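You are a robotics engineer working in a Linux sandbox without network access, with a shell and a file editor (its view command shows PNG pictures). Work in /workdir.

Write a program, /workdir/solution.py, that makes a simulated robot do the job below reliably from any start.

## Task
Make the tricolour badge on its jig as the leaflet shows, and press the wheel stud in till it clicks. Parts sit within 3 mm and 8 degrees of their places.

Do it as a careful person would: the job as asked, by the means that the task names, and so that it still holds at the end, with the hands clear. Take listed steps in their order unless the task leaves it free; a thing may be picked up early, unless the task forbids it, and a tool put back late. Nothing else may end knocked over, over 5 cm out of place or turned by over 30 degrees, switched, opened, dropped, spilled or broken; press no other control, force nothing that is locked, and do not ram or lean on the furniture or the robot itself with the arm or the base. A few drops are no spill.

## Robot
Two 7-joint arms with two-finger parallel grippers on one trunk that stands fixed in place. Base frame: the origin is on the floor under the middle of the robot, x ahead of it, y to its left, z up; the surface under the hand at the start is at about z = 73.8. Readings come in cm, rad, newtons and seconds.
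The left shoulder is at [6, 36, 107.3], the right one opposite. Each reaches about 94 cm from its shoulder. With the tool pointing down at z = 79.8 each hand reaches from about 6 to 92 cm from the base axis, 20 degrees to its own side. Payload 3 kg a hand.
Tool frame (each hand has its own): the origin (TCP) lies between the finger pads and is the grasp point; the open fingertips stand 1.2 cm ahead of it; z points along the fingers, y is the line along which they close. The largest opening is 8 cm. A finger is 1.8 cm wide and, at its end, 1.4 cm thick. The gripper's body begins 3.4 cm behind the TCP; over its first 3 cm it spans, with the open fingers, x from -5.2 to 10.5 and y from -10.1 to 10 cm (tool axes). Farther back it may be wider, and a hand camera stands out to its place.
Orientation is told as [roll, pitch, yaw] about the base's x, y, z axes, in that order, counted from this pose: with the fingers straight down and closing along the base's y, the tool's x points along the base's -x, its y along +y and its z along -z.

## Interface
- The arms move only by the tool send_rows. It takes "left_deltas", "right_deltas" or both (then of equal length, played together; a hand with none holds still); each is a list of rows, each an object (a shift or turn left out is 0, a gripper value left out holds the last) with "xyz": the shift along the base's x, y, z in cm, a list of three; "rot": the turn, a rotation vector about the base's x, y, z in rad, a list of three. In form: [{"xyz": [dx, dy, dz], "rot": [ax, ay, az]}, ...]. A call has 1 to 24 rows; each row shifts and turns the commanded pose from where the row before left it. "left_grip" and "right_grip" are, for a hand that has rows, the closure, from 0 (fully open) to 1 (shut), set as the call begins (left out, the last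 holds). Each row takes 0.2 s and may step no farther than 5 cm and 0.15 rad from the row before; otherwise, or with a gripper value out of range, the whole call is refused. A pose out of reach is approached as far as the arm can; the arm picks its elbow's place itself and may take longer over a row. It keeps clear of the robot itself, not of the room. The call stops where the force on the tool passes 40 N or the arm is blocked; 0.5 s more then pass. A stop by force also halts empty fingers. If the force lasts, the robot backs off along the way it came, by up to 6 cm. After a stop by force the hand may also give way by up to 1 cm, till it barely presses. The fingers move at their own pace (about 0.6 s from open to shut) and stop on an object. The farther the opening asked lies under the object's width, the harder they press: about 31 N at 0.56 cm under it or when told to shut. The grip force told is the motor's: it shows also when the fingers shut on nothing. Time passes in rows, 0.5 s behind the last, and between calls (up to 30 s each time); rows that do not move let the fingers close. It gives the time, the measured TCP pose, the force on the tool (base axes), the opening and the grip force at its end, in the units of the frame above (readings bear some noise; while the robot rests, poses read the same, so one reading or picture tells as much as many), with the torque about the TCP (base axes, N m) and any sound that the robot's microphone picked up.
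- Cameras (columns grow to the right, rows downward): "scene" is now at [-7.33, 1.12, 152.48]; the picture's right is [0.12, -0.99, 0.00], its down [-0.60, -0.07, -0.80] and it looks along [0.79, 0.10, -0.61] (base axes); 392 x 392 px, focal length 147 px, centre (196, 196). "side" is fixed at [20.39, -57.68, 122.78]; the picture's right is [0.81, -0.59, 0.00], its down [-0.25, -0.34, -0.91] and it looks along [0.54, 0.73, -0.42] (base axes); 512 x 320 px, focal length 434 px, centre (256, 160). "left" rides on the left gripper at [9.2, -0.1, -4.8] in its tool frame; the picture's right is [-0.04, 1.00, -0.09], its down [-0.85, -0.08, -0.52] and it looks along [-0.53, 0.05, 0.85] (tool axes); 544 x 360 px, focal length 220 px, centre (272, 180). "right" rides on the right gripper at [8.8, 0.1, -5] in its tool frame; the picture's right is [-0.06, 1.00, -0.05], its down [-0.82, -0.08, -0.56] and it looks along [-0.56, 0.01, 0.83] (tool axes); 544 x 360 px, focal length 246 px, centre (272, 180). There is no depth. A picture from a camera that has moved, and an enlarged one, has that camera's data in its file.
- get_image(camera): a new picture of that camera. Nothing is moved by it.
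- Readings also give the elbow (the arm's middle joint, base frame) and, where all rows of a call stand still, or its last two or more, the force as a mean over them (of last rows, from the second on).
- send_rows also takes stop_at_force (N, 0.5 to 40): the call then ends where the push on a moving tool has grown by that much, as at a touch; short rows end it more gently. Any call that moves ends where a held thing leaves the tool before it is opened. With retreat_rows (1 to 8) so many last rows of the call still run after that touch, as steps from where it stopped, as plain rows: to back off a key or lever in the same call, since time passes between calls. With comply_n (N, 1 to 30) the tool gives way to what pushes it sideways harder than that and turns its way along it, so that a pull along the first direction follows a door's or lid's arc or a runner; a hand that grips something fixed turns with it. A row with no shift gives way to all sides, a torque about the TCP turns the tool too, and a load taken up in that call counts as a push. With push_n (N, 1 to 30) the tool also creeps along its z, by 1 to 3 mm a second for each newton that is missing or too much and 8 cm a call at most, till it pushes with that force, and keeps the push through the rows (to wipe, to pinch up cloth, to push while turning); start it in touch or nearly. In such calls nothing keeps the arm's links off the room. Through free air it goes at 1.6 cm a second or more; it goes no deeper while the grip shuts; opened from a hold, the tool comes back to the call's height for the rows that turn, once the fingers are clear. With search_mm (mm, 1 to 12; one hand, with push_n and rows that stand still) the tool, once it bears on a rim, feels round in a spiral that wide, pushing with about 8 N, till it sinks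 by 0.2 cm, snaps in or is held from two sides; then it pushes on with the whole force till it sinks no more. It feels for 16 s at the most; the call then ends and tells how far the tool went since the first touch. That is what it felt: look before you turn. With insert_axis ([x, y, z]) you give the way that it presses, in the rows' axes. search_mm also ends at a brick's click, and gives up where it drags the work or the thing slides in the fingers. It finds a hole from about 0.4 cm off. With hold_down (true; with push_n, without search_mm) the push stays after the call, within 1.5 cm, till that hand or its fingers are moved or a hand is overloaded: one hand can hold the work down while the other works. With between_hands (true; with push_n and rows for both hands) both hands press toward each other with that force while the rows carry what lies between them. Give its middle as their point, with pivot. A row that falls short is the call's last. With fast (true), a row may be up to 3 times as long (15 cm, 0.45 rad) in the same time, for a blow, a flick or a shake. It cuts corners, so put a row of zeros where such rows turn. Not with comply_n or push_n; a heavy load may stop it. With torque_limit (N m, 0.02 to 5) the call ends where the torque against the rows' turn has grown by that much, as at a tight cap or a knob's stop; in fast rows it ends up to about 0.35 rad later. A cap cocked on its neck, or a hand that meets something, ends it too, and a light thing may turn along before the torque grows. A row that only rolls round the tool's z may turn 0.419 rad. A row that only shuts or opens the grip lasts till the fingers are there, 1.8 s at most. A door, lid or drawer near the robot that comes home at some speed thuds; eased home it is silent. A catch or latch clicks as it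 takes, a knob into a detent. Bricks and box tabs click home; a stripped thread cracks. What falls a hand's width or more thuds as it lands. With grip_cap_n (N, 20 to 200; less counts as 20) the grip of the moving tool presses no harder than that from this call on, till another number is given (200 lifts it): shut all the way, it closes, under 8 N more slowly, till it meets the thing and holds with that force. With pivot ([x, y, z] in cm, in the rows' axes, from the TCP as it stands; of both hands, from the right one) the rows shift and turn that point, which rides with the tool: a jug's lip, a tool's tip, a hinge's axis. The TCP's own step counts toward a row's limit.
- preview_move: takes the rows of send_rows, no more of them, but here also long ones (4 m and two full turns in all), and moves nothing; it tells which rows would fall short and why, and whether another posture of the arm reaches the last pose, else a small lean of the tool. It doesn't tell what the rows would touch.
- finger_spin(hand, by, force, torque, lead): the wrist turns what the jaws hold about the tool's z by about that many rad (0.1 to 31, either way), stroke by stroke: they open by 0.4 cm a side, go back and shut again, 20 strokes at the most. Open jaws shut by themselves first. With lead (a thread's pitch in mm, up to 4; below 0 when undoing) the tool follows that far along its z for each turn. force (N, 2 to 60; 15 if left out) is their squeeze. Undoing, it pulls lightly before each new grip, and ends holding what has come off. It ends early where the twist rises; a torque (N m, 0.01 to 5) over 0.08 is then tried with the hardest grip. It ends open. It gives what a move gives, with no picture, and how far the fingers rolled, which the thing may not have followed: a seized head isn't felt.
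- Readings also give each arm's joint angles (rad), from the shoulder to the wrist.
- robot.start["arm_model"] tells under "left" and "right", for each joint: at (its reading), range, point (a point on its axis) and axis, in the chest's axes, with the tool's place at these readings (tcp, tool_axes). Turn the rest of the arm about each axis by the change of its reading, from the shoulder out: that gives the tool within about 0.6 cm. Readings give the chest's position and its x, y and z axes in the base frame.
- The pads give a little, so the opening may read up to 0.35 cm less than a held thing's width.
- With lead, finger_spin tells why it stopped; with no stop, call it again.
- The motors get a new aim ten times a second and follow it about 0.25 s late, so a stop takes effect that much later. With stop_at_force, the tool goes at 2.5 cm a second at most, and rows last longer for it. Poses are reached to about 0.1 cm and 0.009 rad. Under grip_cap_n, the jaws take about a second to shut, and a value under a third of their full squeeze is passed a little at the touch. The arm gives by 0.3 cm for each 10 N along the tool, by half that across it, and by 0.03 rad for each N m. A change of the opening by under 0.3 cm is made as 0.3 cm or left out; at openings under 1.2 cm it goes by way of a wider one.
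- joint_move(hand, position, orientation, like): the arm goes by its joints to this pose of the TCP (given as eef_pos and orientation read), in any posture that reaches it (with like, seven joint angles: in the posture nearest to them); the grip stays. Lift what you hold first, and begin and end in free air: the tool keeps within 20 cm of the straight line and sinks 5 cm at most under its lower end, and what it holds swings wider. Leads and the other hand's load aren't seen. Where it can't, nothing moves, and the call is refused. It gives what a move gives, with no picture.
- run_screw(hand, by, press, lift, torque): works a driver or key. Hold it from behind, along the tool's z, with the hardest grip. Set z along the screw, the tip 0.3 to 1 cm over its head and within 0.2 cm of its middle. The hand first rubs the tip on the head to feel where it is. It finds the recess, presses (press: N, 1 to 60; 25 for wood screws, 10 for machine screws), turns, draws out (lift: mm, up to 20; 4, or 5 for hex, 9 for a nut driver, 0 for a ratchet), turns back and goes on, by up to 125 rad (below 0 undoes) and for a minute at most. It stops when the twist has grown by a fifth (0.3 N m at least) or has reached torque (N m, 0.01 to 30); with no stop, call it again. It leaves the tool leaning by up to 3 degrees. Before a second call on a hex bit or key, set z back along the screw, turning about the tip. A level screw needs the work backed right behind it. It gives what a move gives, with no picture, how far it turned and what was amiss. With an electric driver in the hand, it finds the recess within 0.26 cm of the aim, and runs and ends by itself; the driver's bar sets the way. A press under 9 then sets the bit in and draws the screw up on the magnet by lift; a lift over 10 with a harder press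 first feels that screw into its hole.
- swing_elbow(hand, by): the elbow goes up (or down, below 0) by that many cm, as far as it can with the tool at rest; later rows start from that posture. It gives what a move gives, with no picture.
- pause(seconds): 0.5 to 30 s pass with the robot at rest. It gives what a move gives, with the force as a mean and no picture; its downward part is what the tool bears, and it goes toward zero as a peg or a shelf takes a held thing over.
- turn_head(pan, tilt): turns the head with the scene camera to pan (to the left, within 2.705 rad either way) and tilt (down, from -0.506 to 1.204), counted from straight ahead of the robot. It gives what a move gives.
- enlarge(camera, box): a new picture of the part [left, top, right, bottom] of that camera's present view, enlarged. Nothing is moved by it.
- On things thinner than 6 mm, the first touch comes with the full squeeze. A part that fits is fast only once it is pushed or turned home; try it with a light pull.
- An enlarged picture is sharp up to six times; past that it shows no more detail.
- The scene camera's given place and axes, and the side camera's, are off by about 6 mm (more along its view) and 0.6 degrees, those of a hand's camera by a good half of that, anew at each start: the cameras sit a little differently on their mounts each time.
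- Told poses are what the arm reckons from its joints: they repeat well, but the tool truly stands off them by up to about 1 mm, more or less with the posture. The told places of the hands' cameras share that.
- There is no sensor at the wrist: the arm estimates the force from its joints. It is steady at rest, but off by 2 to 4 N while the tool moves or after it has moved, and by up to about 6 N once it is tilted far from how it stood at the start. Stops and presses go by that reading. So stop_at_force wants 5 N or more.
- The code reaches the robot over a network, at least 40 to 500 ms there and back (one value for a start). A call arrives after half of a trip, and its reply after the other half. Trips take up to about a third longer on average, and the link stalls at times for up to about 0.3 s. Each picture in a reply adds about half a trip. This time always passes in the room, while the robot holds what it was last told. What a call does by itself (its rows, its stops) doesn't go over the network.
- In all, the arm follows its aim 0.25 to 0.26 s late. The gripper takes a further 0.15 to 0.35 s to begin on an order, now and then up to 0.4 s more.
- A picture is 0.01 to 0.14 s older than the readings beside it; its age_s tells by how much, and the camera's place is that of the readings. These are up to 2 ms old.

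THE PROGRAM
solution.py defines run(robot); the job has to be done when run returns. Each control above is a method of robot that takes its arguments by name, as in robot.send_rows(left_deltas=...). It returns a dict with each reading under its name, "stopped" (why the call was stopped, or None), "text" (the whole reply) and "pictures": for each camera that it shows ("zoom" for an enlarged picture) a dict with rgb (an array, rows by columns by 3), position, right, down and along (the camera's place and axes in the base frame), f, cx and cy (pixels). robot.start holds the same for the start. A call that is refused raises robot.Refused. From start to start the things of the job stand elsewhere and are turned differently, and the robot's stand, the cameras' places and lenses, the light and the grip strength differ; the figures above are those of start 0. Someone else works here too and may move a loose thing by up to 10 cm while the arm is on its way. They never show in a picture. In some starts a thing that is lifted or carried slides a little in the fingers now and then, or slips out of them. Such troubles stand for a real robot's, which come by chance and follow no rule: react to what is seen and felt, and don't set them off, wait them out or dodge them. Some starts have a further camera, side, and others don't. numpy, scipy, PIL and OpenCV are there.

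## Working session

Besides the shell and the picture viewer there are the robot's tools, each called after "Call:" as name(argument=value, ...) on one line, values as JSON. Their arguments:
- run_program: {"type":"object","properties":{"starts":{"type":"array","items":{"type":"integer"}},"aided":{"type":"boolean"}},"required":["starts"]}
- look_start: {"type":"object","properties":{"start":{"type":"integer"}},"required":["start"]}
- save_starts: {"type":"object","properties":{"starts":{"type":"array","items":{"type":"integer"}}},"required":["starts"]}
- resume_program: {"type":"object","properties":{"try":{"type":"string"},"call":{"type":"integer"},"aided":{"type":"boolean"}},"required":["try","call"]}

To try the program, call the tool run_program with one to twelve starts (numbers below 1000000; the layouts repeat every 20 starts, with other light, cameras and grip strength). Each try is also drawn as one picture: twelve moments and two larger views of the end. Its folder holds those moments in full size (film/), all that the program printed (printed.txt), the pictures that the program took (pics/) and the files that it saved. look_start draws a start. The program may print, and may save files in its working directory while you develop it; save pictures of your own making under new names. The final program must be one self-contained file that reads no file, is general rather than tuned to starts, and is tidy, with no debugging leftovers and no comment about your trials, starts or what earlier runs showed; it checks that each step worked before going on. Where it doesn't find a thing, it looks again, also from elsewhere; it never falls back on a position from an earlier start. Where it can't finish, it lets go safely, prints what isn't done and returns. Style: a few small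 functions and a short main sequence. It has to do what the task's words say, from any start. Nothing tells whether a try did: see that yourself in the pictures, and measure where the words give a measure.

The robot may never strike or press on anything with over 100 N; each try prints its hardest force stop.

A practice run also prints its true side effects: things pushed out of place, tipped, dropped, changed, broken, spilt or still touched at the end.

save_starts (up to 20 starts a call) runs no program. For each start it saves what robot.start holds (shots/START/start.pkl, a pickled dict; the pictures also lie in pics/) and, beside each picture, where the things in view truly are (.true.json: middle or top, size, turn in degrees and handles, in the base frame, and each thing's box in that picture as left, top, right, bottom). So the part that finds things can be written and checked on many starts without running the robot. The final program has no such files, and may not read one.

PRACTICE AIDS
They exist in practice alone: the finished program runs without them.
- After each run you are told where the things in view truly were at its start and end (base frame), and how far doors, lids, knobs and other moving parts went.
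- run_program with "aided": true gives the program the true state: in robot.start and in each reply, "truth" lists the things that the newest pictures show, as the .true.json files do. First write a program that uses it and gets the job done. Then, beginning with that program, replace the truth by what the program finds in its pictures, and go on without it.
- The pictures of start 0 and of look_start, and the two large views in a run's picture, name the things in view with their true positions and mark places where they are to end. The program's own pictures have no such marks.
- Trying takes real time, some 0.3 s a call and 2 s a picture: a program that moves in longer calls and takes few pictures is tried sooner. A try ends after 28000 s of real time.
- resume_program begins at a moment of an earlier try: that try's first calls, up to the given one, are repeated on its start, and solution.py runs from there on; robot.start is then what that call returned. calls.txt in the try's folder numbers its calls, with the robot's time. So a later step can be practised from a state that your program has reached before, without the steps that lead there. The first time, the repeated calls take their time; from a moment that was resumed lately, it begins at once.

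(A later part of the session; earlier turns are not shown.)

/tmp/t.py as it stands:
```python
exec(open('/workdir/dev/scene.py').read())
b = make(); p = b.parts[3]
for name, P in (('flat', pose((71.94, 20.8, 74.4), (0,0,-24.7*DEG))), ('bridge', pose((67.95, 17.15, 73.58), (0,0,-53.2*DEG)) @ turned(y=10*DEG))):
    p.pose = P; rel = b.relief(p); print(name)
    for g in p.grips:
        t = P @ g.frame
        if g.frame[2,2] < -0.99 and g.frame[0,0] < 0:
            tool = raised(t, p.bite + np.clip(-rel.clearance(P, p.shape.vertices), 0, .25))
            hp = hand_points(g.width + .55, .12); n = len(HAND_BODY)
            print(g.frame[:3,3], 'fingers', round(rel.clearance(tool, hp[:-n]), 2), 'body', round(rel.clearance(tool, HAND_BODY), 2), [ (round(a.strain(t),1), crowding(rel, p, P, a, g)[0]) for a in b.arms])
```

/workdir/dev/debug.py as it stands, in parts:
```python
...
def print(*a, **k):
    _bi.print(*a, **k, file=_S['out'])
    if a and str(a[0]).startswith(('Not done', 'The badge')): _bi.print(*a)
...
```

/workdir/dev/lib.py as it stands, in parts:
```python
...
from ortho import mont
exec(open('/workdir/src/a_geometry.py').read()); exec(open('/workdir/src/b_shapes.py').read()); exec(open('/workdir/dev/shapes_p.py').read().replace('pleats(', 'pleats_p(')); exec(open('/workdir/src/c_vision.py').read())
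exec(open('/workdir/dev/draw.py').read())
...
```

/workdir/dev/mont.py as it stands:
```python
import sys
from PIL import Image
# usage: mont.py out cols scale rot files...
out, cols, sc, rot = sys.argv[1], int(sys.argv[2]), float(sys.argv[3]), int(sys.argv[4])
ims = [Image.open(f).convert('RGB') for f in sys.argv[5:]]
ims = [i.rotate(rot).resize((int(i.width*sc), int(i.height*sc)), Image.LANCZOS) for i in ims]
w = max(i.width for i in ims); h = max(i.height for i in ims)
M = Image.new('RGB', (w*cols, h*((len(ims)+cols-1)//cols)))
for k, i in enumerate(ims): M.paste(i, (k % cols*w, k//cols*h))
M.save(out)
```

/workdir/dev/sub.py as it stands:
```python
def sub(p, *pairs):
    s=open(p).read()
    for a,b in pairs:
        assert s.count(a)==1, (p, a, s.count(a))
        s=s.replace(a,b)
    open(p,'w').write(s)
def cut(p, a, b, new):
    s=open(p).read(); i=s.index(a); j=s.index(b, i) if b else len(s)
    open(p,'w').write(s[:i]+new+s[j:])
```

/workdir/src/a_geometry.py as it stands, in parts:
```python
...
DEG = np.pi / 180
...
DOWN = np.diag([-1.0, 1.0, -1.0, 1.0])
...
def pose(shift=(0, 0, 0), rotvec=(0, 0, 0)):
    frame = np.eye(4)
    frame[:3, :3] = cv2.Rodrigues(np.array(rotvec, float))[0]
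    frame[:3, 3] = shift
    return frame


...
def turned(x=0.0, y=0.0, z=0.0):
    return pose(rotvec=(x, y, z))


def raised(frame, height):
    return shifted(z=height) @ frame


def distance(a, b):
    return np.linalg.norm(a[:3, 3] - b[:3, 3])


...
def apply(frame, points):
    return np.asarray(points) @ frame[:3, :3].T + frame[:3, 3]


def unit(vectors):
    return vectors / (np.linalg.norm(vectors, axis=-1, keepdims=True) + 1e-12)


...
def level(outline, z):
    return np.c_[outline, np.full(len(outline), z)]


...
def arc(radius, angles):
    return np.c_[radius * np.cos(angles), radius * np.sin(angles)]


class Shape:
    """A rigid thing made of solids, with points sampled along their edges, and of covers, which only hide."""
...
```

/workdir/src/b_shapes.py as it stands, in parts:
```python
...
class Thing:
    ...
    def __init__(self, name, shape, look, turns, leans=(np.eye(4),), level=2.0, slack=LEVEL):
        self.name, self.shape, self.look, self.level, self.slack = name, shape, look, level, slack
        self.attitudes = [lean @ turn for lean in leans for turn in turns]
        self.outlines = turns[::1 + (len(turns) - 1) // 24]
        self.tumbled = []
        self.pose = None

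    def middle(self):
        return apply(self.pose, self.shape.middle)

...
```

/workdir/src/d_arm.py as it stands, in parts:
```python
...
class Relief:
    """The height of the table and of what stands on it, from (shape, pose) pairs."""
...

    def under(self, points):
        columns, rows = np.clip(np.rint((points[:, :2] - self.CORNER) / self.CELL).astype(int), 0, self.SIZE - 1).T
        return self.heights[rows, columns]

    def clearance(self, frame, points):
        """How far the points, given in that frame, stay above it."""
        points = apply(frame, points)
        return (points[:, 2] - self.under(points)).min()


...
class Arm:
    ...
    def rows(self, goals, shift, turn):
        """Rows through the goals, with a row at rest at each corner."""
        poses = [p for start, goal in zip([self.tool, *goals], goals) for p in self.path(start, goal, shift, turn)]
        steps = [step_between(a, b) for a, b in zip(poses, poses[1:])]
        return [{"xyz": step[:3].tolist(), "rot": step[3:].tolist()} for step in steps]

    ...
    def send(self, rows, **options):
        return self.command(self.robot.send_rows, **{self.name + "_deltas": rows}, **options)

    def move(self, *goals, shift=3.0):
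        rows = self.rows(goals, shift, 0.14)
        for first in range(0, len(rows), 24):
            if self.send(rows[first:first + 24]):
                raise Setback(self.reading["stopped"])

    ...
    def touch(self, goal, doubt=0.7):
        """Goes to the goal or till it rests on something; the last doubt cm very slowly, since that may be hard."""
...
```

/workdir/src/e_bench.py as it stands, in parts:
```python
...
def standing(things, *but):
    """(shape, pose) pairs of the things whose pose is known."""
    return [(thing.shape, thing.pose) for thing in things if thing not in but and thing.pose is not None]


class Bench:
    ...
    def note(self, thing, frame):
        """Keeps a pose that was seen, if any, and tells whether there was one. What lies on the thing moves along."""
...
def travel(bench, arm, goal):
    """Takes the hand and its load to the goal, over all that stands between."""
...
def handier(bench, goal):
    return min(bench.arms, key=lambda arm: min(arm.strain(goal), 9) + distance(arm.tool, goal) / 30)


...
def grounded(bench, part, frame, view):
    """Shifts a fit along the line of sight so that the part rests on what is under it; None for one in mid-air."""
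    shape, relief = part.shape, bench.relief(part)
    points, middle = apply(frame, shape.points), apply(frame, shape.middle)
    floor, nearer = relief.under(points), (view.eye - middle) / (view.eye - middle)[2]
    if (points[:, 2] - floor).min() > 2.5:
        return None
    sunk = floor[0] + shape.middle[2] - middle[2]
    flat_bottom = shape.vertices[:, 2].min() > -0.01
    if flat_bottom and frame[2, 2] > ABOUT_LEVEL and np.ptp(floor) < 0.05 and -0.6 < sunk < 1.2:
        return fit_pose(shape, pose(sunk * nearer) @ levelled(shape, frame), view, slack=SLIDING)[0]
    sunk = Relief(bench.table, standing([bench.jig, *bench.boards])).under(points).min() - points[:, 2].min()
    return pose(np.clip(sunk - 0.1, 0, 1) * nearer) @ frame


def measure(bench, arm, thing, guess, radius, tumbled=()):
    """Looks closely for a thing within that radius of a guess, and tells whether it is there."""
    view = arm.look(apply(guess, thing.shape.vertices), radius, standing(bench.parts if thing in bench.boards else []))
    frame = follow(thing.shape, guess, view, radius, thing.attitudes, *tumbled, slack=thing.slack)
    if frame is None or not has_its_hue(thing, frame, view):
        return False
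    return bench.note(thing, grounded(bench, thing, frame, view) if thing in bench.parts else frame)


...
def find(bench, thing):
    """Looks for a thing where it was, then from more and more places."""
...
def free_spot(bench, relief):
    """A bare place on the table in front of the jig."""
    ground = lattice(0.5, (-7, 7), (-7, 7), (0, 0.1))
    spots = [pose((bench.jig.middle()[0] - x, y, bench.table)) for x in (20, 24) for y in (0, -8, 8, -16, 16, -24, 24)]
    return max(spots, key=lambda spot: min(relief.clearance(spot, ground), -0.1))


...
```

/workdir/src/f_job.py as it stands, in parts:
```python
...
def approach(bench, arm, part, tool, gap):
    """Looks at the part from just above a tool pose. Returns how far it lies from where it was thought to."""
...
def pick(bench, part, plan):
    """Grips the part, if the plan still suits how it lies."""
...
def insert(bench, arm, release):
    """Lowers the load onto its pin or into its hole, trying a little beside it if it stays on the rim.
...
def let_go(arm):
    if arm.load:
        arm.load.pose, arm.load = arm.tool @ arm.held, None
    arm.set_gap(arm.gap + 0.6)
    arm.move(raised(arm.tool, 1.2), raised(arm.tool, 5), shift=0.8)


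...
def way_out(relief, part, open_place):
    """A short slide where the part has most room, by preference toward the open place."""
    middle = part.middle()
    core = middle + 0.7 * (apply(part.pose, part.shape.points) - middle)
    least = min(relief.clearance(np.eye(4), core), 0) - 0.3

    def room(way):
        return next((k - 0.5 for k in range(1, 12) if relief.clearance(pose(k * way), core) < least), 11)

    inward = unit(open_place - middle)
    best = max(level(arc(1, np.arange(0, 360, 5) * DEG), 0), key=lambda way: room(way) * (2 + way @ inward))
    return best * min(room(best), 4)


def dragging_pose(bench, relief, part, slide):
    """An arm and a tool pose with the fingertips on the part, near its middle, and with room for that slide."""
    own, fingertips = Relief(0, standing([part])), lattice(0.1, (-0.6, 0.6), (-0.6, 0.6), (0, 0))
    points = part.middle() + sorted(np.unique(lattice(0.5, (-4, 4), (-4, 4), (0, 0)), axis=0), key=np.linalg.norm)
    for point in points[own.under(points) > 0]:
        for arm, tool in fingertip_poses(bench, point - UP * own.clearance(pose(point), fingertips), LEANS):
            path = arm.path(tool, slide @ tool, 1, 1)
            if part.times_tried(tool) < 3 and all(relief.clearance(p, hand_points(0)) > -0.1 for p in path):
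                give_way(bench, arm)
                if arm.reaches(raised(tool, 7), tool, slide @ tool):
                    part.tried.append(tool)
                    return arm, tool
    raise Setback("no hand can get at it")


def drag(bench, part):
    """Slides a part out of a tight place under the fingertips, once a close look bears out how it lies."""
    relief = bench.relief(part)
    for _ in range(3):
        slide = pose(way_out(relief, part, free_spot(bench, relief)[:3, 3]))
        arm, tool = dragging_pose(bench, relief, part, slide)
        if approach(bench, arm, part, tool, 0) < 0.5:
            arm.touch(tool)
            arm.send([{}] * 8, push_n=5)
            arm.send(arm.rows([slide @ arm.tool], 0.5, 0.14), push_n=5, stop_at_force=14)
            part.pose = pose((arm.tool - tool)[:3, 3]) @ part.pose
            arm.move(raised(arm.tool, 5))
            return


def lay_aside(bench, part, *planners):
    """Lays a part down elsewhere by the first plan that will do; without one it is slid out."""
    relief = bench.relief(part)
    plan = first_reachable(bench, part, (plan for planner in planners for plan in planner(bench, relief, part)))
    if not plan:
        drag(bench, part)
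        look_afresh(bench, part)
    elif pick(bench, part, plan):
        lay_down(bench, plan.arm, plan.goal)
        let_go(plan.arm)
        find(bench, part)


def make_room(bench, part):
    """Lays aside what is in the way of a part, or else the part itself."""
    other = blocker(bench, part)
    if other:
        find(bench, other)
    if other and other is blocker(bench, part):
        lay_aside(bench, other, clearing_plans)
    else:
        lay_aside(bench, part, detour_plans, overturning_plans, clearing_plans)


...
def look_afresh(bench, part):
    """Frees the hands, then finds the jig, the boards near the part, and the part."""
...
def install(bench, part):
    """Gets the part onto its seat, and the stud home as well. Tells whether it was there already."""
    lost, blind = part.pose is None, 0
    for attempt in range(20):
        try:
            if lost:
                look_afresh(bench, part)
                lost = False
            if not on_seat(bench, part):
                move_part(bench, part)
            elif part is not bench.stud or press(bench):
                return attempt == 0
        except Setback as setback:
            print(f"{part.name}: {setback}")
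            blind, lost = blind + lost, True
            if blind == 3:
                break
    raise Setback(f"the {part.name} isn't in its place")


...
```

```bash
cd /workdir && cp -r src dev/src_v11 && python - <<'EOF'
exec(open('dev/sub.py').read())
sub('src/d_arm.py',
 ('''    def under(self, points):''','''    def pared(self, margin):
        """The same with that much taken off the sides of everything."""
        relief, cells = copy(self), 1 + 2 * round(margin / self.CELL)
        relief.heights = cv2.erode(self.heights, np.ones((cells, cells)))
        return relief

    def under(self, points):'''))
sub('src/b_shapes.py', ('        self.pose = None\n', '        self.pose, self.seen_closely = None, False\n'))
sub('src/e_bench.py',
 ('''    sunk = Relief(bench.table, standing([bench.jig, *bench.boards])).under(points).min() - points[:, 2].min()
    return pose(np.clip(sunk - 0.1, 0, 1) * nearer) @ frame
''','''    plates = [(Shape(base.solids[:1], 9), place) for base, place in standing([bench.jig, *bench.boards])]
    ground, lifts = Relief(bench.table, plates).pared(0.4), (pose(k * nearer) for k in np.arange(0, 3, 0.05))
    return next((lift @ frame for lift in lifts if ground.clearance(lift, points) > -0.12), None)
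'''),
 ('''    return bench.note(thing, grounded(bench, thing, frame, view) if thing in bench.parts else frame)
''','''    thing.seen_closely = distance(view.camera, frame @ pose(thing.shape.middle)) < 25
    return bench.note(thing, grounded(bench, thing, frame, view) if thing in bench.parts else frame)


def look_closer(bench, part):
    """Measures a part from close by if it has only been seen from afar. Tells whether that brought a new pose."""
    if part.seen_closely:
        return False
    viewpoint = raised(pose(part.middle()), 10) @ DOWN
    arm = handier(bench, viewpoint)
    travel(bench, arm, viewpoint)
    return measure(bench, arm, part, part.pose, 1.5, part.tumbled) and part.seen_closely
'''))
p='src/f_job.py'
cut(p,'    middle = part.middle()\n    core =','def dragging_pose','''    relief, points = relief.pared(0.1), apply(part.pose, part.shape.points)

    def caught(shift):
        return np.sum(relief.under(points + shift) > points[:, 2] + 0.3)

    def room(way):
        return next((k - 0.5 for k in np.arange(0.5, 11, 0.25) if caught(k * way) > grazing), 11)

    grazing, inward = 1.3 * caught(0) + 4, unit(open_place - part.middle())
    best = max(level(arc(1, np.arange(0, 360, 5) * DEG), 0), key=lambda way: room(way) * (2 + way @ inward))
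    return best * np.clip(room(best), 0.5, 4)


''')
cut(p,'    relief = bench.relief(part)\n    for _ in range(3):\n        slide','def lay_aside','''    relief = bench.relief(part)
    slide = pose(way_out(relief, part, free_spot(bench, relief)[:3, 3]))
    arm, tool = dragging_pose(bench, relief, part, slide)
    if approach(bench, arm, part, tool, 0) < 0.6:
        arm.touch(tool)
        arm.send([{}] * 8, push_n=5)
        arm.send(arm.rows([slide @ arm.tool], 0.5, 0.14), push_n=5, stop_at_force=14)
        part.pose = pose((arm.tool - tool)[:3, 3]) @ part.pose
        look_afresh(bench, part)


''')
sub(p,('''        drag(bench, part)
        look_afresh(bench, part)
''','''        drag(bench, part)
'''),
('''        part.pose = pose((arm.tool - tool)[:3, 3]) @ part.pose
''','''        part.pose = pose((arm.tool - tool)[:3, 3]) @ part.pose
        arm.move(raised(arm.tool, 5))
'''),
('''        find(bench, other)
''','''        find(bench, other)
        look_closer(bench, other)
'''),
('''    if not plan:
        make_room(bench, part)
    elif pick(bench, part, plan):
        insert(bench, plan.arm, plan.goal)
        let_go(plan.arm)
''','''    if plan and pick(bench, part, plan):
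        insert(bench, plan.arm, plan.goal)
        let_go(plan.arm)
    elif not plan and not look_closer(bench, part):
        make_room(bench, part)
'''),
('for attempt in range(20):','for attempt in range(30):'))
EOF
cat >> /tmp/t.py <<'EOF'
    print('way', way_out(rel, p, np.array([50,0,73.5])))
class V: eye = np.array([49., 21, 104.3])
print(grounded(b, p, pose((72.78, 20.76, 73.26), (0,0,-25.6*DEG)) @ turned(y=3.4*DEG), V)[:3,3])
print(grounded(b, p, pose((69.2, 16.99, 71.3), (0,0,-55.6*DEG)) @ turned(y=8.7*DEG), V)[:3,3])
EOF
python /tmp/t.py | grep -v fingers; ./build.sh dev
```

```text
flat
way [ 3.63 -1.69  0.  ]
bridge
way [-4.  0.  0.]
[72.14 20.7  74.26]
[68.02 17.   73.45]
```

Call:
resume_program(try="038_start100", call=161)

```text
start 100: the program ran to its end; ended at 716 s after 293 calls; force stops 0; side effects: none; picture: runs/041_start100/film.png
truly, at the start (base frame, cm): badge back middle [79.6, 25.0, 75.5], turned -149.0 degrees; badge tail middle [66.9, 29.0, 75.4], turned -111.0 degrees; badge tail middle [66.0, 24.6, 75.4], turned -99.0 degrees; badge tail middle [68.0, 34.0, 75.4], turned -100.0 degrees; pleated fan middle [66.0, -5.9, 75.6], turned -81.0 degrees; pleated fan middle [72.7, -4.9, 75.6], turned -81.0 degrees; pleated fan middle [79.4, -3.8, 75.6], turned -81.0 degrees; large rosette middle [65.4, -20.0, 75.0], turned 54.0 degrees; small rosette middle [78.7, -12.2, 75.0], turned -122.0 degrees; wheel stud middle [85.5, -17.9, 74.7], turned -17.0 degrees; rosette board middle [73.6, -9.6, 75.3], turned -81.0 degrees; tail board middle [71.0, 28.7, 74.4], turned -99.0 degrees; badge jig middle [71.7, 9.8, 75.6], turned -90.0 degrees
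truly, at the end (base frame, cm): badge back middle [76.2, 9.8, 77.3], turned -90.0 degrees; badge tail middle [69.3, 12.8, 77.4], turned -104.0 degrees; badge tail middle [68.7, 9.8, 77.4], turned -90.0 degrees; badge tail middle [69.4, 6.7, 77.4], turned -76.0 degrees; pleated fan middle [75.6, 11.9, 78.0], turned 29.0 degrees; pleated fan middle [79.3, 9.8, 78.0], turned -90.0 degrees; pleated fan middle [75.7, 7.7, 78.0], turned 151.0 degrees; large rosette middle [76.8, 9.7, 78.4], turned 51.0 degrees; small rosette middle [76.8, 9.8, 79.1], turned -116.0 degrees; wheel stud middle [76.8, 9.8, 78.9], turned -107.0 degrees; tail board middle [71.1, 28.7, 74.4], turned -99.0 degrees
The badge is made and its stud has clicked in.
```

```bash
cd /workdir && python dev/brief.py 041 | cut -c1-250; grep -n "closer\|orange tail" runs/041_start100/log.txt | cut -c1-190 | head -20
```

```text
== 041_start100
 cal0.37 cal0.46 #1:0.48 #14:0.56 #15:0.58 #16:0.67 S(.06,-.04|0,-1|j.51) OK S(.06,.01|0,-0|j.51) OK S(.10,.10|0,0|j.51) OK
[62] orange tail left c1.16 #29:0.8 i(-.00,-.01,.09|6,0|j.46) S(.09,.02|0,0|j.51) OK S(.07,-.00|0,-0|j.55) OK S(.10,.10|0,-0|j.56) OK
[96] fan left c0.74 #48:0.67 i(.01,.01,.16|0,0|j.54) S(.01,.01|0,0|j.5) OK
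[122] fan left c1.52 #59:0.66 i(.01,.01,.17|0,0|j.48) S(.05,-.02|0,0|j.44) OK
[149] fan right c5.40 #70:0.67 i(-.03,.03,.12|0,0|j.54) S(.10,-.04|0,-0|j.4) OK S(.06,-.03|0,1|j.4) OK S(.12,-.05|0,0|j.42) OK
[185] large rosette left c1.84 #89:0.67 i(.02,.05,.13|0,0|j.53) S(.08,-.03|0,-0|j.49) OK
[212] small rosette right c2.69 #100:0.66 i(-.05,.04,.10|1,-0|j.69h.53) jm S(.07,-.00|0,-0|j.46h.59) OK
[245] wheel stud right c5.89 #116:0.66 #121:0.41 S(.04,.15|0,-0|j.49h.4) OK [289]F [-3.3, -0.2, 19.9]['heard: snap'] PRESS True
The badge is made and its stud has clicked in.
real 493 cpu 87
19:  #013 run/survey orange tail: [0.13 0.74] [72.3  20.68 73.8 ] tilt 0.0 yaw -24.7 d [ 9.13 -4.67 -1.55]
57:PLAN [62] orange tail left cost 1.16 grip [-6.8   0.    1.05] w 2.0 c 1.10 pick [65.86 23.64 75.4  -0.   -0.   -0.43] place [67.45 13.32 78.93  0.02  0.1  -0.23] real 66
59:  #029 pick/approach orange tail: [0.8] [71.95 20.83 74.35] tilt 0.0 yaw -24.7 d [-0.08  0.02 -0.  ]
64:  #030 insert/check_hold orange tail: [0.76] [74.12 11.77 79.64] tilt 5.9 yaw -13.7 d [ 0.17 -0.01 -0.03]
67:  #032 line_up/check_hold orange tail: [0.76] [73.97 11.87 78.39] tilt 5.8 yaw -12.9 d [ 0.03 -0.03 -0.03]
78:  #034 insert/check_hold orange tail: [0.8] [73.98 11.77 77.24] tilt 5.9 yaw -12.8 d [0.   0.02 0.03]
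82:  #036 on_seat/sighting orange tail: [0.63] [73.92 11.86 77.37] tilt 0.0 yaw -12.6 d [-0.06  0.07  0.22]
86:  #038 on_seat/sighting orange tail: [0.71] [74.05 11.8  77.22] tilt 0.0 yaw -12.7 d [ 0.16 -0.13 -0.09]
90:TRI orange tail [ 0.08 -0.05  0.02] [0.04 0.08 0.4 ]
91:SEAT orange tail True [0. 0. 0.] [-0.    0.    0.38]
```

```bash
cd /workdir && sed -i 's/> points\[:, 2\] + 0.3)$/> points[:, 2] + 0.2)/' src/f_job.py && grep -n "points\[:, 2\] + 0.2" src/f_job.py && ./build.sh dev drop
```

```text
288:        return np.sum(relief.under(points + shift) > points[:, 2] + 0.2)
```

Call:
run_program(starts=[80,82,83,91,94,97])

```text
start 80: the program ran to its end; ended at 2326 s after 607 calls; force stops 0; side effects: none; picture: runs/042_start80/film.png
truly, at the start (base frame, cm): badge back middle [79.6, 25.0, 75.9], turned -149.0 degrees; badge tail middle [66.9, 29.0, 75.8], turned -111.0 degrees; badge tail middle [66.0, 24.6, 75.8], turned -99.0 degrees; badge tail middle [68.0, 34.0, 75.8], turned -100.0 degrees; pleated fan middle [66.0, -5.9, 76.0], turned -81.0 degrees; pleated fan middle [72.7, -4.9, 76.0], turned -81.0 degrees; pleated fan middle [79.4, -3.8, 76.0], turned -81.0 degrees; large rosette middle [65.4, -20.0, 75.4], turned 54.0 degrees; small rosette middle [78.7, -12.2, 75.4], turned -122.0 degrees; wheel stud middle [85.5, -17.9, 75.1], turned -17.0 degrees; tail board middle [71.0, 28.7, 74.8], turned -99.0 degrees; badge jig middle [71.7, 9.8, 76.0], turned -90.0 degrees; rosette board middle [73.6, -9.6, 75.7], turned -81.0 degrees
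truly, at the end (base frame, cm): badge back middle [76.2, 9.9, 77.7], turned -90.0 degrees; badge tail middle [69.4, 12.9, 77.8], turned -103.0 degrees; badge tail middle [68.8, 9.8, 77.8], turned -88.0 degrees; badge tail middle [69.4, 6.8, 77.8], turned -75.0 degrees; pleated fan middle [75.7, 12.0, 78.4], turned 29.0 degrees; pleated fan middle [79.8, 8.7, 78.1], turned -113.0 degrees; pleated fan middle [79.4, -3.8, 76.0], turned -81.0 degrees; large rosette middle [65.4, -20.0, 75.4], turned 54.0 degrees; small rosette middle [78.7, -12.2, 75.4], turned -122.0 degrees; wheel stud middle [85.5, -17.9, 75.1], turned 175.0 degrees; tail board middle [71.0, 28.5, 74.8], turned -98.0 degrees
Not done: the fan isn't in its place.

start 82: the program ran to its end; ended at 1767 s after 986 calls; force stops 1, the hardest at 40 N; side effects: none; picture: runs/042_start82/film.png
truly, at the start (base frame, cm): badge back middle [83.3, 26.1, 74.3], turned -84.0 degrees; badge tail middle [67.1, 12.0, 75.2], turned 97.0 degrees; badge tail middle [67.0, 21.8, 75.2], turned -92.0 degrees; badge tail middle [67.0, 16.9, 75.2], turned -81.0 degrees; pleated fan middle [66.6, -15.8, 75.4], turned -96.0 degrees; pleated fan middle [73.4, -16.5, 75.4], turned -96.0 degrees; pleated fan middle [80.1, -17.3, 75.4], turned -136.0 degrees; large rosette middle [62.2, -29.3, 74.7], turned -127.0 degrees; small rosette middle [73.9, -26.2, 75.2], turned -96.0 degrees; wheel stud middle [62.2, -18.7, 74.4], turned -147.0 degrees; tail board middle [71.7, 16.9, 74.1], turned -90.0 degrees; rosette board middle [73.0, -21.3, 75.1], turned -96.0 degrees; badge jig middle [70.7, -0.5, 75.4], turned -96.0 degrees
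truly, at the end (base frame, cm): badge back middle [75.2, -1.1, 77.0], turned -97.0 degrees; badge tail middle [68.7, 2.7, 77.1], turned -111.0 degrees; badge tail middle [67.7, -0.3, 77.1], turned -96.0 degrees; badge tail middle [68.0, -3.4, 77.1], turned -83.0 degrees; pleated fan middle [74.9, 1.0, 77.8], turned 23.0 degrees; pleated fan middle [74.3, -3.1, 77.8], turned 143.0 degrees; pleated fan middle [78.2, -1.5, 77.8], turned -96.0 degrees; large rosette middle [75.8, -1.3, 78.2], turned -125.0 degrees; small rosette middle [75.8, -1.2, 78.9], turned -165.0 degrees; wheel stud middle [75.8, -1.2, 78.6], turned 88.0 degrees
The badge is made and its stud has clicked in.

start 83: the program ran to its end; ended at 1715 s after 761 calls; force stops 0; side effects: none; picture: runs/042_start83/film.png
truly, at the start (base frame, cm): badge back middle [75.9, 8.9, 75.0], turned 59.0 degrees; badge tail middle [62.9, 13.7, 75.3], turned -99.0 degrees; badge tail middle [63.2, 19.0, 75.3], turned -88.0 degrees; badge tail middle [63.2, 9.2, 75.3], turned -91.0 degrees; pleated fan middle [57.4, -20.5, 75.4], turned -94.0 degrees; pleated fan middle [64.2, -21.0, 75.4], turned -94.0 degrees; pleated fan middle [70.9, -21.5, 75.4], turned -94.0 degrees; large rosette middle [55.1, -33.9, 74.8], turned 35.0 degrees; small rosette middle [69.6, -33.4, 74.8], turned -92.0 degrees; wheel stud middle [75.9, -33.2, 74.1], turned -154.0 degrees; tail board middle [67.6, 14.0, 74.2], turned -91.0 degrees; badge jig middle [66.0, -6.6, 75.4], turned -93.0 degrees; rosette board middle [64.0, -25.8, 75.1], turned -94.0 degrees; white t-shirt middle [68.5, -61.0, 77.2], its own corners (two of the hem, then the upper outer ends) [[68.7, -54.8, 73.8], [68.9, -61.2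, 73.8], [58.9, -64.6, 73.8], [76.4, -56.4, 73.8]], the middle of its top edge [67.8, -70.1, 74.0], 19% lying open; laundry tray middle [67.9, -60.9, 76.0], turned -92.0 degrees
truly, at the end (base frame, cm): badge back middle [70.6, -6.8, 77.1], turned -93.0 degrees; badge tail middle [63.9, -3.4, 77.2], turned -107.0 degrees; badge tail middle [63.1, -6.5, 77.2], turned -92.0 degrees; badge tail middle [63.6, -9.5, 77.2], turned -79.0 degrees; pleated fan middle [70.1, -4.7, 77.8], turned 27.0 degrees; pleated fan middle [70.0, -8.8, 77.8], turned 147.0 degrees; pleated fan middle [73.7, -6.9, 77.8], turned -94.0 degrees; large rosette middle [67.0, -14.2, 75.8], turned 20.0 degrees; small rosette middle [69.6, -33.4, 74.8], turned -92.0 degrees; wheel stud middle [75.9, -33.2, 74.1], turned -154.0 degrees; rosette board middle [64.0, -25.8, 75.1], turned -94.0 degrees; white t-shirt middle [68.5, -61.0, 77.2], its own corners (two of the hem, then the upper outer ends) [[68.7, -54.8, 73.8], [68.9, -61.2, 73.8], [58.9, -64.6, 73.8], [76.4, -56.4, 73.8]], the middle of its top edge [67.8, -70.1, 74.0], 19% lying open
Not done: the large rosette isn't in its place.

start 91: the program ran to its end; ended at 1295 s after 722 calls; force stops 0; side effects: none; picture: runs/042_start91/film.png
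truly, at the start (base frame, cm): badge back middle [77.4, 21.8, 76.0], turned 174.0 degrees; badge tail middle [60.3, 15.2, 76.7], turned 84.0 degrees; badge tail middle [60.0, 20.0, 76.7], turned -92.0 degrees; badge tail middle [59.9, 24.9, 76.7], turned -107.0 degrees; pleated fan middle [57.0, -12.9, 76.9], turned -69.0 degrees; pleated fan middle [63.8, -12.8, 76.9], turned -63.0 degrees; pleated fan middle [70.6, -12.7, 76.9], turned -89.0 degrees; large rosette middle [52.0, -28.2, 75.5], turned 167.0 degrees; small rosette middle [68.2, -23.3, 76.4], turned -45.0 degrees; wheel stud middle [74.0, -19.8, 76.9], turned -14.0 degrees; tail board middle [64.7, 20.1, 75.7], turned -88.0 degrees; rosette board middle [64.1, -17.6, 76.6], turned -89.0 degrees; badge jig middle [63.1, 1.0, 76.9], turned -94.0 degrees; badge leaflet middle [91.8, 6.2, 88.0], turned -98.0 degrees
truly, at the end (base frame, cm): badge back middle [67.6, 0.8, 78.6], turned -95.0 degrees; badge tail middle [61.0, 4.3, 78.7], turned -107.0 degrees; badge tail middle [60.1, 1.3, 78.7], turned -93.0 degrees; badge tail middle [60.5, -1.7, 78.7], turned -80.0 degrees; pleated fan middle [67.2, 2.9, 79.3], turned 25.0 degrees; pleated fan middle [66.9, -1.2, 79.3], turned 146.0 degrees; pleated fan middle [70.6, 0.5, 79.3], turned -94.0 degrees; large rosette middle [68.2, 0.8, 79.8], turned 173.0 degrees; small rosette middle [68.3, 0.7, 80.5], turned -40.0 degrees; wheel stud middle [68.3, 0.7, 80.2], turned 142.0 degrees; white t-shirt middle [64.5, -55.3, 78.7], its own corners (two of the hem, then the upper outer ends) [[64.8, -49.1, 75.3], [64.8, -55.4, 75.3], [54.8, -58.6, 75.3], [72.5, -50.9, 75.3]], the middle of its top edge [63.5, -64.3, 75.5], 19% lying open; laundry tray middle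 [63.9, -55.1, 77.5], turned -94.0 degrees; tail board middle [64.6, 20.1, 75.7], turned -88.0 degrees; rosette board middle [64.1, -17.6, 76.6], turned -89.0 degrees
The badge is made and its stud has clicked in.

start 94: the program ran to its end; ended at 1299 s after 756 calls; force stops 0; side effects: none; picture: runs/042_start94/film.png
truly, at the start (base frame, cm): badge back middle [74.0, 10.6, 75.1], turned 91.0 degrees; badge tail middle [60.8, 12.7, 75.5], turned 71.0 degrees; badge tail middle [62.1, 22.0, 75.5], turned -115.0 degrees; badge tail middle [62.1, 17.0, 75.5], turned -99.0 degrees; pleated fan middle [58.0, -20.4, 75.7], turned -73.0 degrees; pleated fan middle [64.5, -18.3, 75.7], turned -73.0 degrees; pleated fan middle [71.0, -16.3, 75.7], turned -73.0 degrees; large rosette middle [55.4, -27.5, 74.7], turned 68.0 degrees; small rosette middle [69.6, -29.3, 75.1], turned 158.0 degrees; wheel stud middle [53.7, -20.4, 75.6], turned -162.0 degrees; tail board middle [65.9, 17.0, 74.4], turned -94.0 degrees; badge jig middle [66.9, -1.0, 75.7], turned -91.0 degrees; rosette board middle [66.1, -22.9, 75.4], turned -73.0 degrees; white t-shirt middle [71.4, -57.2, 77.4], its own corners (two of the hem, then the upper outer ends) [[71.4, -51.0, 74.0], [71.8, -57.3, 74.0], [61.9, -61.0, 74.0], [79.2, -52.4, 74.0]], the middle of its top edge [71.0, -66.3, 74.2], 19% lying open; laundry tray middle [70.8, -57.1, 76.3], turned -91.0 degrees
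truly, at the end (base frame, cm): badge back middle [71.5, -1.1, 77.3], turned -91.0 degrees; badge tail middle [64.7, 2.0, 77.4], turned -105.0 degrees; badge tail middle [64.0, -1.1, 77.4], turned -91.0 degrees; badge tail middle [64.6, -4.1, 77.4], turned -77.0 degrees; pleated fan middle [71.0, -3.2, 78.1], turned 151.0 degrees; pleated fan middle [74.6, -1.1, 78.1], turned -91.0 degrees; pleated fan middle [70.9, 0.9, 78.1], turned 30.0 degrees; large rosette middle [72.2, -1.2, 78.5], turned 63.0 degrees; small rosette middle [72.2, -1.1, 79.2], turned 154.0 degrees; wheel stud middle [72.1, -1.1, 78.9], turned -145.0 degrees; rosette board middle [66.1, -22.9, 75.4], turned -73.0 degrees; white t-shirt middle [71.4, -57.2, 77.4], its own corners (two of the hem, then the upper outer ends) [[71.4, -51.0, 74.0], [71.8, -57.3, 74.0], [61.9, -61.0, 74.0], [79.2, -52.4, 74.0]], the middle of its top edge [71.0, -66.3, 74.2], 19% lying open
The badge is made and its stud has clicked in.

start 97: the program ran to its end; ended at 1309 s after 742 calls; force stops 0; side effects: none; picture: runs/042_start97/film.png
truly, at the start (base frame, cm): badge back middle [79.0, 23.7, 75.8], turned -137.0 degrees; badge tail middle [60.2, 21.2, 76.7], turned -85.0 degrees; badge tail middle [60.7, 26.0, 76.7], turned -94.0 degrees; badge tail middle [62.5, 30.6, 76.7], turned -121.0 degrees; pleated fan middle [57.7, -6.5, 76.9], turned -108.0 degrees; pleated fan middle [64.2, -8.6, 76.9], turned -108.0 degrees; pleated fan middle [70.7, -10.7, 76.9], turned -108.0 degrees; large rosette middle [52.9, -21.0, 75.9], turned -60.0 degrees; small rosette middle [60.3, -19.7, 76.4], turned -67.0 degrees; wheel stud middle [70.1, -23.3, 76.9], turned 98.0 degrees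; rosette board middle [62.9, -13.2, 76.6], turned -108.0 degrees; tail board middle [65.3, 25.1, 75.7], turned -105.0 degrees; badge jig middle [68.7, 6.5, 76.9], turned -98.0 degrees; badge leaflet middle [94.2, 0.4, 88.0], turned -98.0 degrees; white t-shirt middle [65.7, -49.6, 78.7], its own corners (two of the hem, then the upper outer ends) [[66.3, -43.4, 75.3], [66.1, -49.7, 75.3], [56.0, -52.6, 75.3], [74.0, -45.5, 75.3]], the middle of its top edge [64.5, -58.6, 75.5], 19% lying open; laundry tray middle [65.2, -49.4, 77.5], turned -95.0 degrees
truly, at the end (base frame, cm): badge back middle [73.2, 5.8, 78.6], turned -98.0 degrees; badge tail middle [66.8, 9.8, 78.7], turned -112.0 degrees; badge tail middle [65.8, 6.9, 78.7], turned -99.0 degrees; badge tail middle [65.9, 3.8, 78.7], turned -85.0 degrees; pleated fan middle [73.0, 8.0, 79.3], turned 21.0 degrees; pleated fan middle [72.4, 3.8, 79.3], turned 142.0 degrees; pleated fan middle [76.2, 5.4, 79.3], turned -99.0 degrees; large rosette middle [73.9, 5.7, 79.8], turned -47.0 degrees; small rosette middle [73.9, 5.7, 80.5], turned -26.0 degrees; wheel stud middle [73.9, 5.7, 80.2], turned 68.0 degrees; white t-shirt middle [65.7, -49.6, 78.7], its own corners (two of the hem, then the upper outer ends) [[66.3, -43.4, 75.3], [66.1, -49.7, 75.3], [56.0, -52.6, 75.3], [74.0, -45.5, 75.3]], the middle of its top edge [64.5, -58.6, 75.5], 19% lying open; laundry tray middle [65.2, -49.4, 77.5], turned -95.0 degrees; tail board middle [65.3, 25.1, 75.7], turned -105.0 degrees
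The badge is made and its stud has clicked in.
```

```bash
cd /workdir; python dev/brief.py 042 'NONE|NOTSEAT|!! [^D]|Error|PRESS F|DRAG|OVERT|limit|Not done' | cut -c1-200
```

```text
== 042_start80
[177] DRAG white tail c0 #52:0.55 #53:0.56 #54:0.68
[345] fan left c1.45 #106:0.67 !! DRILL #107:0.47 #108:0.56 #109:0.59 #110NONE(fan 0.21) #111NONE(fan 0.16) #112NONE(fan 0.15) #113NONE(fan 0.18) #114NONE(fan 0.07) #115NONE(fan 0.11) #116NONE(fan 0.1
Not done: the fan isn't in its place.
== 042_start82
[73] back left c7.31 #23:0.55 !! the fingers don't get down to it #24:0.64 #25:0.6 #26:0.5
[96] back left c8.93 #28:0.55 !! the fingers don't get down to it jm #29:0.65 #30:0.6 #31:0.51
[240] green tail left c0.00 #61:0.75 !! DRILL #62:0.51 #63:0.62 #64:0.69 NOTSEATED
[437] DRAG fan c0 #119:0.36 #120:0.51 #121:0.6 #122:0.54
[461] DRAG fan c0 #124:0.41 #125:0.5 #126:0.64 #127:0.53
[485] DRAG fan c0 #129:0.42 #130:0.53 #131:0.62 #132:0.51
[509] DRAG fan c0 #134:0.4 #135:0.52 #136:0.61 #137:0.54
[535] OVERTURN fan left c3.80 #139:0.63
[540] OVERTURN fan right c4.50 #140:0.56 #141NONE(fan 0.21) #142:0.52
[567] OVERTURN fan left c3.85 #144:0.68 #145NONE(fan 0.16) #146:0.46
[593] DRAG fan c0 jm #149:0.51 #150:0.4 jm
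[695] fan right c0.81 #169:0.58 [704]the force on the tool passed its limit at 40 N (th i(.03,.01,.07|0,0|j.51) S(.06,-.00|0,0|j.57) OK
[833] small rosette right c0.80 #218:0.61 !! DRILL #219:0.5 #220:0.53 #221NONE(small rosette 0.16) #222:0.4
[888] wheel stud right c3.48 #239:0.64 !! the fingers don't get down to it #240:0.48 #241:0.53 #242:0.64
[912] wheel stud right c4.83 #243:0.61 !! DRILL #244:0.48 #245:0.54 #246NONE(wheel stud 0.25) #247:0.57
repeats [4]
== 042_start83
[44] back right c4.71 #16:0.55 !! DRILL #17:0.64 #18:0.66 #19NONE(back 0.12) #20:0.46
[99] green tail left c0.04 #32:0.64 !! DRILL #33:0.49 #34:0.73 #35:0.54 NOTSEATED
[125] green tail right c0.75 #36:0.67 !! it isn't where it was #37:0.48 #38:0.73 #39:0.68 #40NONE(green tail 0.21) #43NONE(green tail 0.22) S(1.85,.86|0,-0|j.5) NOTSEATED
[291] fan right c0.24 #95:0.64 !! DRILL #96:0.47 #97:0.65 #98NONE(fan 0.2) #99:0.55
[485] large rosette right c0.30 #166:0.65 !! DRILL #167:0.51 #168:0.64 #169NONE(large rosette 0.24) #170NONE(large rosette 0.15) #171NONE(large rosette 0.13) #172NONE(large rosette 0.12) #173NONE(larg
Not done: the large rosette isn't in its place.
repeats [2]
== 042_start91
[149] white tail left c0.51 #46:0.8 !! DRILL #47:0.55 #48:0.64 #49:0.55 #50:0.72 NOTSEATED
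[206] orange tail right c0.79 #62:0.7 !! DRILL #63:0.53 #64:0.6 #65:0.55 #66:0.67 S(.77,.04|4,-15|j.48) NOTSEATED
[409] fan left c0.62 #123:0.61 !! DRILL #124:0.48 #125:0.59 #126NONE(fan 0.35) #127:0.57
[615] OVERTURN wheel stud right c1.43 #189:0.55 #190NONE(wheel stud 0.2) #191:0.68
[640] OVERTURN wheel stud right c1.72 #193:0.64
[644] OVERTURN wheel stud right c1.80 #194:0.66 #195NONE(wheel stud 0.15) #196:0.63
== 042_start94
[183] DRAG white tail c0 #52:0.3 #53:0.57 #54:0.56 #55:0.72
[209] DRAG white tail c0 #57NONE(white tail 0.25) !! it isn't where it was #58:0.58 jm #59:0.53 #60:0.72
[229] DRAG white tail c0 #62NONE(white tail 0.25) !! it isn't where it was #63:0.58 #64:0.55 #65:0.72
[267] DRAG white tail c0 #73:0.57 #74:0.54 #75:0.72
[382] fan right c0.69 #110:0.66 !! DRILL #111:0.53 #112:0.58 #113NONE(fan 0.21) #114:0.51
[445] OVERTURN wheel stud right c2.90 #129:0.83 !! DRILL #130:0.52 #131:0.61 #132:0.48
[472] fan right c0.92 #133:0.65 !! DRILL #134:0.52 #135:0.56 #136NONE(fan 0.22) #137:0.62 jm
[527] fan right c1.17 #149:0.68 !! DRILL #150:0.48 #151:0.57 #152:0.53 #153:0.57 NOTSEATED
[697] wheel stud right c3.37 #208NONE(wheel stud 0.35) !! it isn't where it was #209:0.54 #210:0.6 #211:0.69
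repeats [2]
== 042_start97
[249] orange tail left c0.10 #76NONE(orange tail 0.18) !! it isn't where it was #77:0.54 #78:0.55 #79:0.64
[302] fan left c0.62 #99:0.63 !! DRILL #100:0.48 #101:0.66 #102:0.55 #103NONE(fan 0.22) #104:0.4
[360] fan right c1.74 #116:0.63 !! DRILL #117:0.48 #118:0.64 #119NONE(fan 0.18) #120:0.48
[415] fan left c0.98 #132:0.63 !! DRILL #133:0.43 #134:0.59 #135NONE(fan 0.15) #136:0.52
[533] small rosette left c0.81 #171:0.59 !! DRILL #172:0.44 #173:0.61 #174NONE(small rosette 0.23) #175:0.6
[562] OVERTURN small rosette right c3.91 #177:0.58 #178NONE(small rosette 0.24) #179:0.51
[616] wheel stud right c4.25 #196NONE(wheel stud 0.17) !! it isn't where it was #197:0.46 #198:0.59 #199NONE(wheel stud 0.2) #200:0.61
```

```bash
cd /workdir && grep "#1[1-4][0-9]" runs/042_start80/log.txt | cut -c1-150 | head -24; echo; grep "#1[6-9][0-9]" runs/042_start83/log.txt | cut -c1-150 | sed -n 7,28p; python dev/mont.py /tmp/m.png 3 0.55 0 runs/042_start80/o11{0,1,2}.jpg runs/042_start83/o1{69,70,71}.jpg
```

```text
  #110 look_afresh/find fan: [0.05 0.18 0.21 0.14] NONE [77.78  9.24 81.3 ] tilt 55.0v yaw -24.3 d [ 0.94 -0.72  0.71]
  #111 look_afresh/find fan: [0.1  0.14 0.16 0.16] NONE [74.92 10.98 75.82] tilt 26.0v yaw 68.5 d [ 1.17 -6.4   0.27]
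  #112 look_afresh/find fan: [0.02 0.06 0.15 0.14] NONE [73.72  6.16 71.78] tilt 72.6 yaw 62.0 d [ 0.66 -1.15 -3.77]
  #113 look_afresh/find fan: [0.05 0.09 0.16 0.18] NONE [76.32  5.9  76.94] tilt 32.8v yaw -49.1 d [-3.36  2.7   1.4 ]
  #114 look_afresh/find fan: [0.02 0.05 0.04 0.07] NONE [69.39  4.5  77.71] tilt 19.5v yaw 91.2 d [-0.99 -2.04  2.16]
  #115 look_afresh/find fan: [0.03 0.1  0.11 0.11] NONE [65.84 12.16 76.9 ] tilt 5.9v yaw -59.8 d [-1.16  2.53  1.36]
  #116 look_afresh/find fan: [0.04 0.06 0.04 0.1 ] NONE [69.78 16.41 75.24] tilt 30.3v yaw -114.2 d [-0.33 -1.39 -0.31]
  #117 look_afresh/find fan: [0.04 0.06 0.11 0.13] NONE [68.52 19.4  79.15] tilt 21.7v yaw -76.0 d [0.14 6.94 3.6 ]
  #118 look_afresh/find fan: [0.07 0.34 0.14 0.18] [76.85 10.04 77.83] tilt 0.0 yaw 119.3 d [ 2.35 -5.83  2.29]
  #119 look_afresh/find fan: [0.06 0.09 0.15 0.1 ] NONE [68.04  8.19 73.5 ] tilt 56.7v yaw 51.4 d [ 0.54  0.07 -2.04]
  #120 look_afresh/find fan: [0.08 0.14 0.22 0.14] NONE [75.85  9.63 75.65] tilt 54.8v yaw -50.0 d [-2.4   0.01  0.1 ]
  #121 look_afresh/find fan: [0.05 0.08 0.12 0.14] NONE [71.34  3.6  74.17] tilt 36.6v yaw 95.5 d [ 2.02 -3.95 -1.38]
  #122 look_afresh/find fan: [0.12 0.17 0.14 0.21] NONE [65.44  5.94 77.68] tilt 29.9v yaw -122.8 d [2.62 2.62 2.13]
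  #123 look_afresh/find fan: [0.05 0.11 0.15 0.22] NONE [63.18 12.38 78.28] tilt 42.5v yaw 123.8 d [-3.75 -3.3   2.73]
  #124 look_afresh/find fan: [0.08 0.13 0.14 0.21] NONE [63.26  5.02 78.36] tilt 32.7v yaw 129.7 d [0.26 2.39 2.81]
  #125 look_afresh/find fan: [0.11 0.05 0.26 0.07] NONE [73.    8.08 78.67] tilt 35.6 yaw -83.3 d [0.11 1.04 3.12]
  #126 look_afresh/find fan: [0.03 0.1  0.06 0.16] NONE [79.09 59.03 77.1 ] tilt 38.4v yaw 152.8 d [ 2.02 -4.65  1.55]
  #127 look_afresh/find fan: [0.04 0.06 0.04 0.12] NONE [81.68 59.88 76.4 ] tilt 54.6v yaw -97.3 d [1.24 0.33 0.85]
  #128 look_afresh/find fan: [0.06 0.11 0.16 0.28] NONE [75.66 11.12 77.22] tilt 32.6v yaw -64.2 d [-1.18  1.16 -3.37]
  #129 look_afresh/find fan: [0.04 0.08 0.02 0.15] NONE [78.39  5.51 74.28] tilt 32.9v yaw -46.9 d [ 0.78 -1.53 -1.27]
  #130 look_afresh/find fan: [0.17 0.25 0.24 0.2 ] NONE [77.01 10.1  77.46] tilt 14.3 yaw 118.1 d [ 0.07 -2.59  1.91]
  #131 look_afresh/find fan: [0.06 0.14 0.18 0.17] NONE [77.39 13.84 78.96] tilt 87.6v yaw 158.7 d [-0.56  1.28  3.41]
  #132 look_afresh/find fan: [0.05 0.13 0.12 0.12] NONE [72.83 14.32 75.02] tilt 12.2 yaw -67.4 d [-0.06  2.11 -0.53]
  #133 look_afresh/find fan: [0.02 0.05 0.07 0.13] NONE [69.69 18.   76.93] tilt 7.0v yaw -89.6 d [0.19 0.62 1.38]

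  #166 pick/approach large rosette: [0.65] [ 55.01 -33.93  74.75] tilt 0.0 yaw -3.5 d [ 0.   -0.02  0.01]
  #167 look_afresh/find jig: [0.51] [71.14 -6.9  76.9 ] tilt 0.1 yaw -2.7 d [-0.15  0.02  0.22]
  #168 look_afresh/find rosette board: [0.64] [ 63.97 -25.83  73.21] tilt 0.0 yaw -4.1 d [ 0.01  0.01 -0.14]
  #169 look_afresh/find large rosette: [0.19 0.24 0.24 0.2 ] NONE [65.87 -8.21 84.51] tilt 13.9 yaw 3.0 d [-2.93  2.87  4.06]
  #170 look_afresh/find large rosette: [0.12 0.12 0.14 0.15] NONE [ 67.06 -13.66  74.43] tilt 23.0v yaw 7.6 d [-1.19  1.59 -0.84]
  #171 look_afresh/find large rosette: [0.1  0.13 0.13 0.12] NONE [ 65.42 -15.21  76.47] tilt 40.6 yaw 11.3 d [ 0.67 -0.21  1.19]
  #172 look_afresh/find large rosette: [0.09 0.1  0.1  0.12] NONE [ 71.64 -14.31  72.79] tilt 42.2v yaw 8.7 d [-0.11  0.69 -2.48]
  #173 look_afresh/find large rosette: [0.09 0.11 0.13 0.12] NONE [ 68.83 -15.88  72.39] tilt 43.1 yaw 3.7 d [ 0.08 -0.63 -2.89]
  #174 look_afresh/find large rosette: [0.08 0.12 0.12 0.13] NONE [ 65.91 -13.35  76.94] tilt 39.6v yaw -0.8 d [0.66 1.65 1.66]
  #175 look_afresh/find large rosette: [0.07 0.09 0.1  0.13] NONE [ 72.68 -14.3   77.5 ] tilt 34.9v yaw 8.6 d [0.43 0.7  2.22]
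  #176 look_afresh/find large rosette: [0.11 0.12 0.12 0.13] NONE [62.1  -6.7  78.43] tilt 39.1v yaw 17.5 d [0.85 1.05 3.15]
  #177 look_afresh/find large rosette: [0.08 0.18 0.16 0.14] NONE [78.12 18.71 73.3 ] tilt 44.2 yaw -0.4 d [ 1.87 -1.04 -1.98]
  #178 look_afresh/find large rosette: [0.1  0.12 0.12 0.17] NONE [58.2  17.76 78.57] tilt 17.5v yaw 4.1 d [ 0.95 -2.74  3.3 ]
  #179 look_afresh/find large rosette: [0.18 0.24 0.27 0.19] NONE [ 67.23 -15.16  75.63] tilt 46.4 yaw 15.6 d [-0.77 -0.91  0.35]
  #180 look_afresh/find large rosette: [0.2  0.23 0.23 0.17] NONE [ 66.73 -15.26  75.9 ] tilt 28.4 yaw 1.9 d [ 2.23 -0.26  0.63]
  #181 look_afresh/find large rosette: [0.1  0.12 0.16 0.12] NONE [ 74.71 -27.79  72.87] tilt 49.4 yaw 9.1 d [-0.29  1.21 -2.41]
  #182 look_afresh/find large rosette: [0.07 0.1  0.09 0.12] NONE [ 64.64 -13.97  75.9 ] tilt 4.0v yaw 2.9 d [-0.36  1.78  0.63]
  #183 look_afresh/find large rosette: [0.07 0.08 0.08 0.1 ] NONE [64.31 -6.64 73.88] tilt 10.5v yaw 7.2 d [ 1.81 -0.14 -1.39]
  #184 look_afresh/find large rosette: [0.08 0.11 0.1  0.14] NONE [ 60.36 -13.2   74.57] tilt 36.7v yaw 10.7 d [-1.14  1.55 -0.71]
  #185 look_afresh/find large rosette: [0.1  0.12 0.13 0.14] NONE [74.84 42.09 75.1 ] tilt 38.8v yaw 17.5 d [ 0.84  1.59 -0.17]
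  #186 look_afresh/find large rosette: [0.1  0.12 0.11 0.17] NONE [57.05 20.21 78.59] tilt 34.5v yaw -2.2 d [ 0.3  -0.29  3.32]
  #187 look_afresh/find large rosette: [0.08 0.12 0.12 0.14] NONE [74.48 42.   75.41] tilt 38.7v yaw 19.8 d [3.98 2.   0.13]
```

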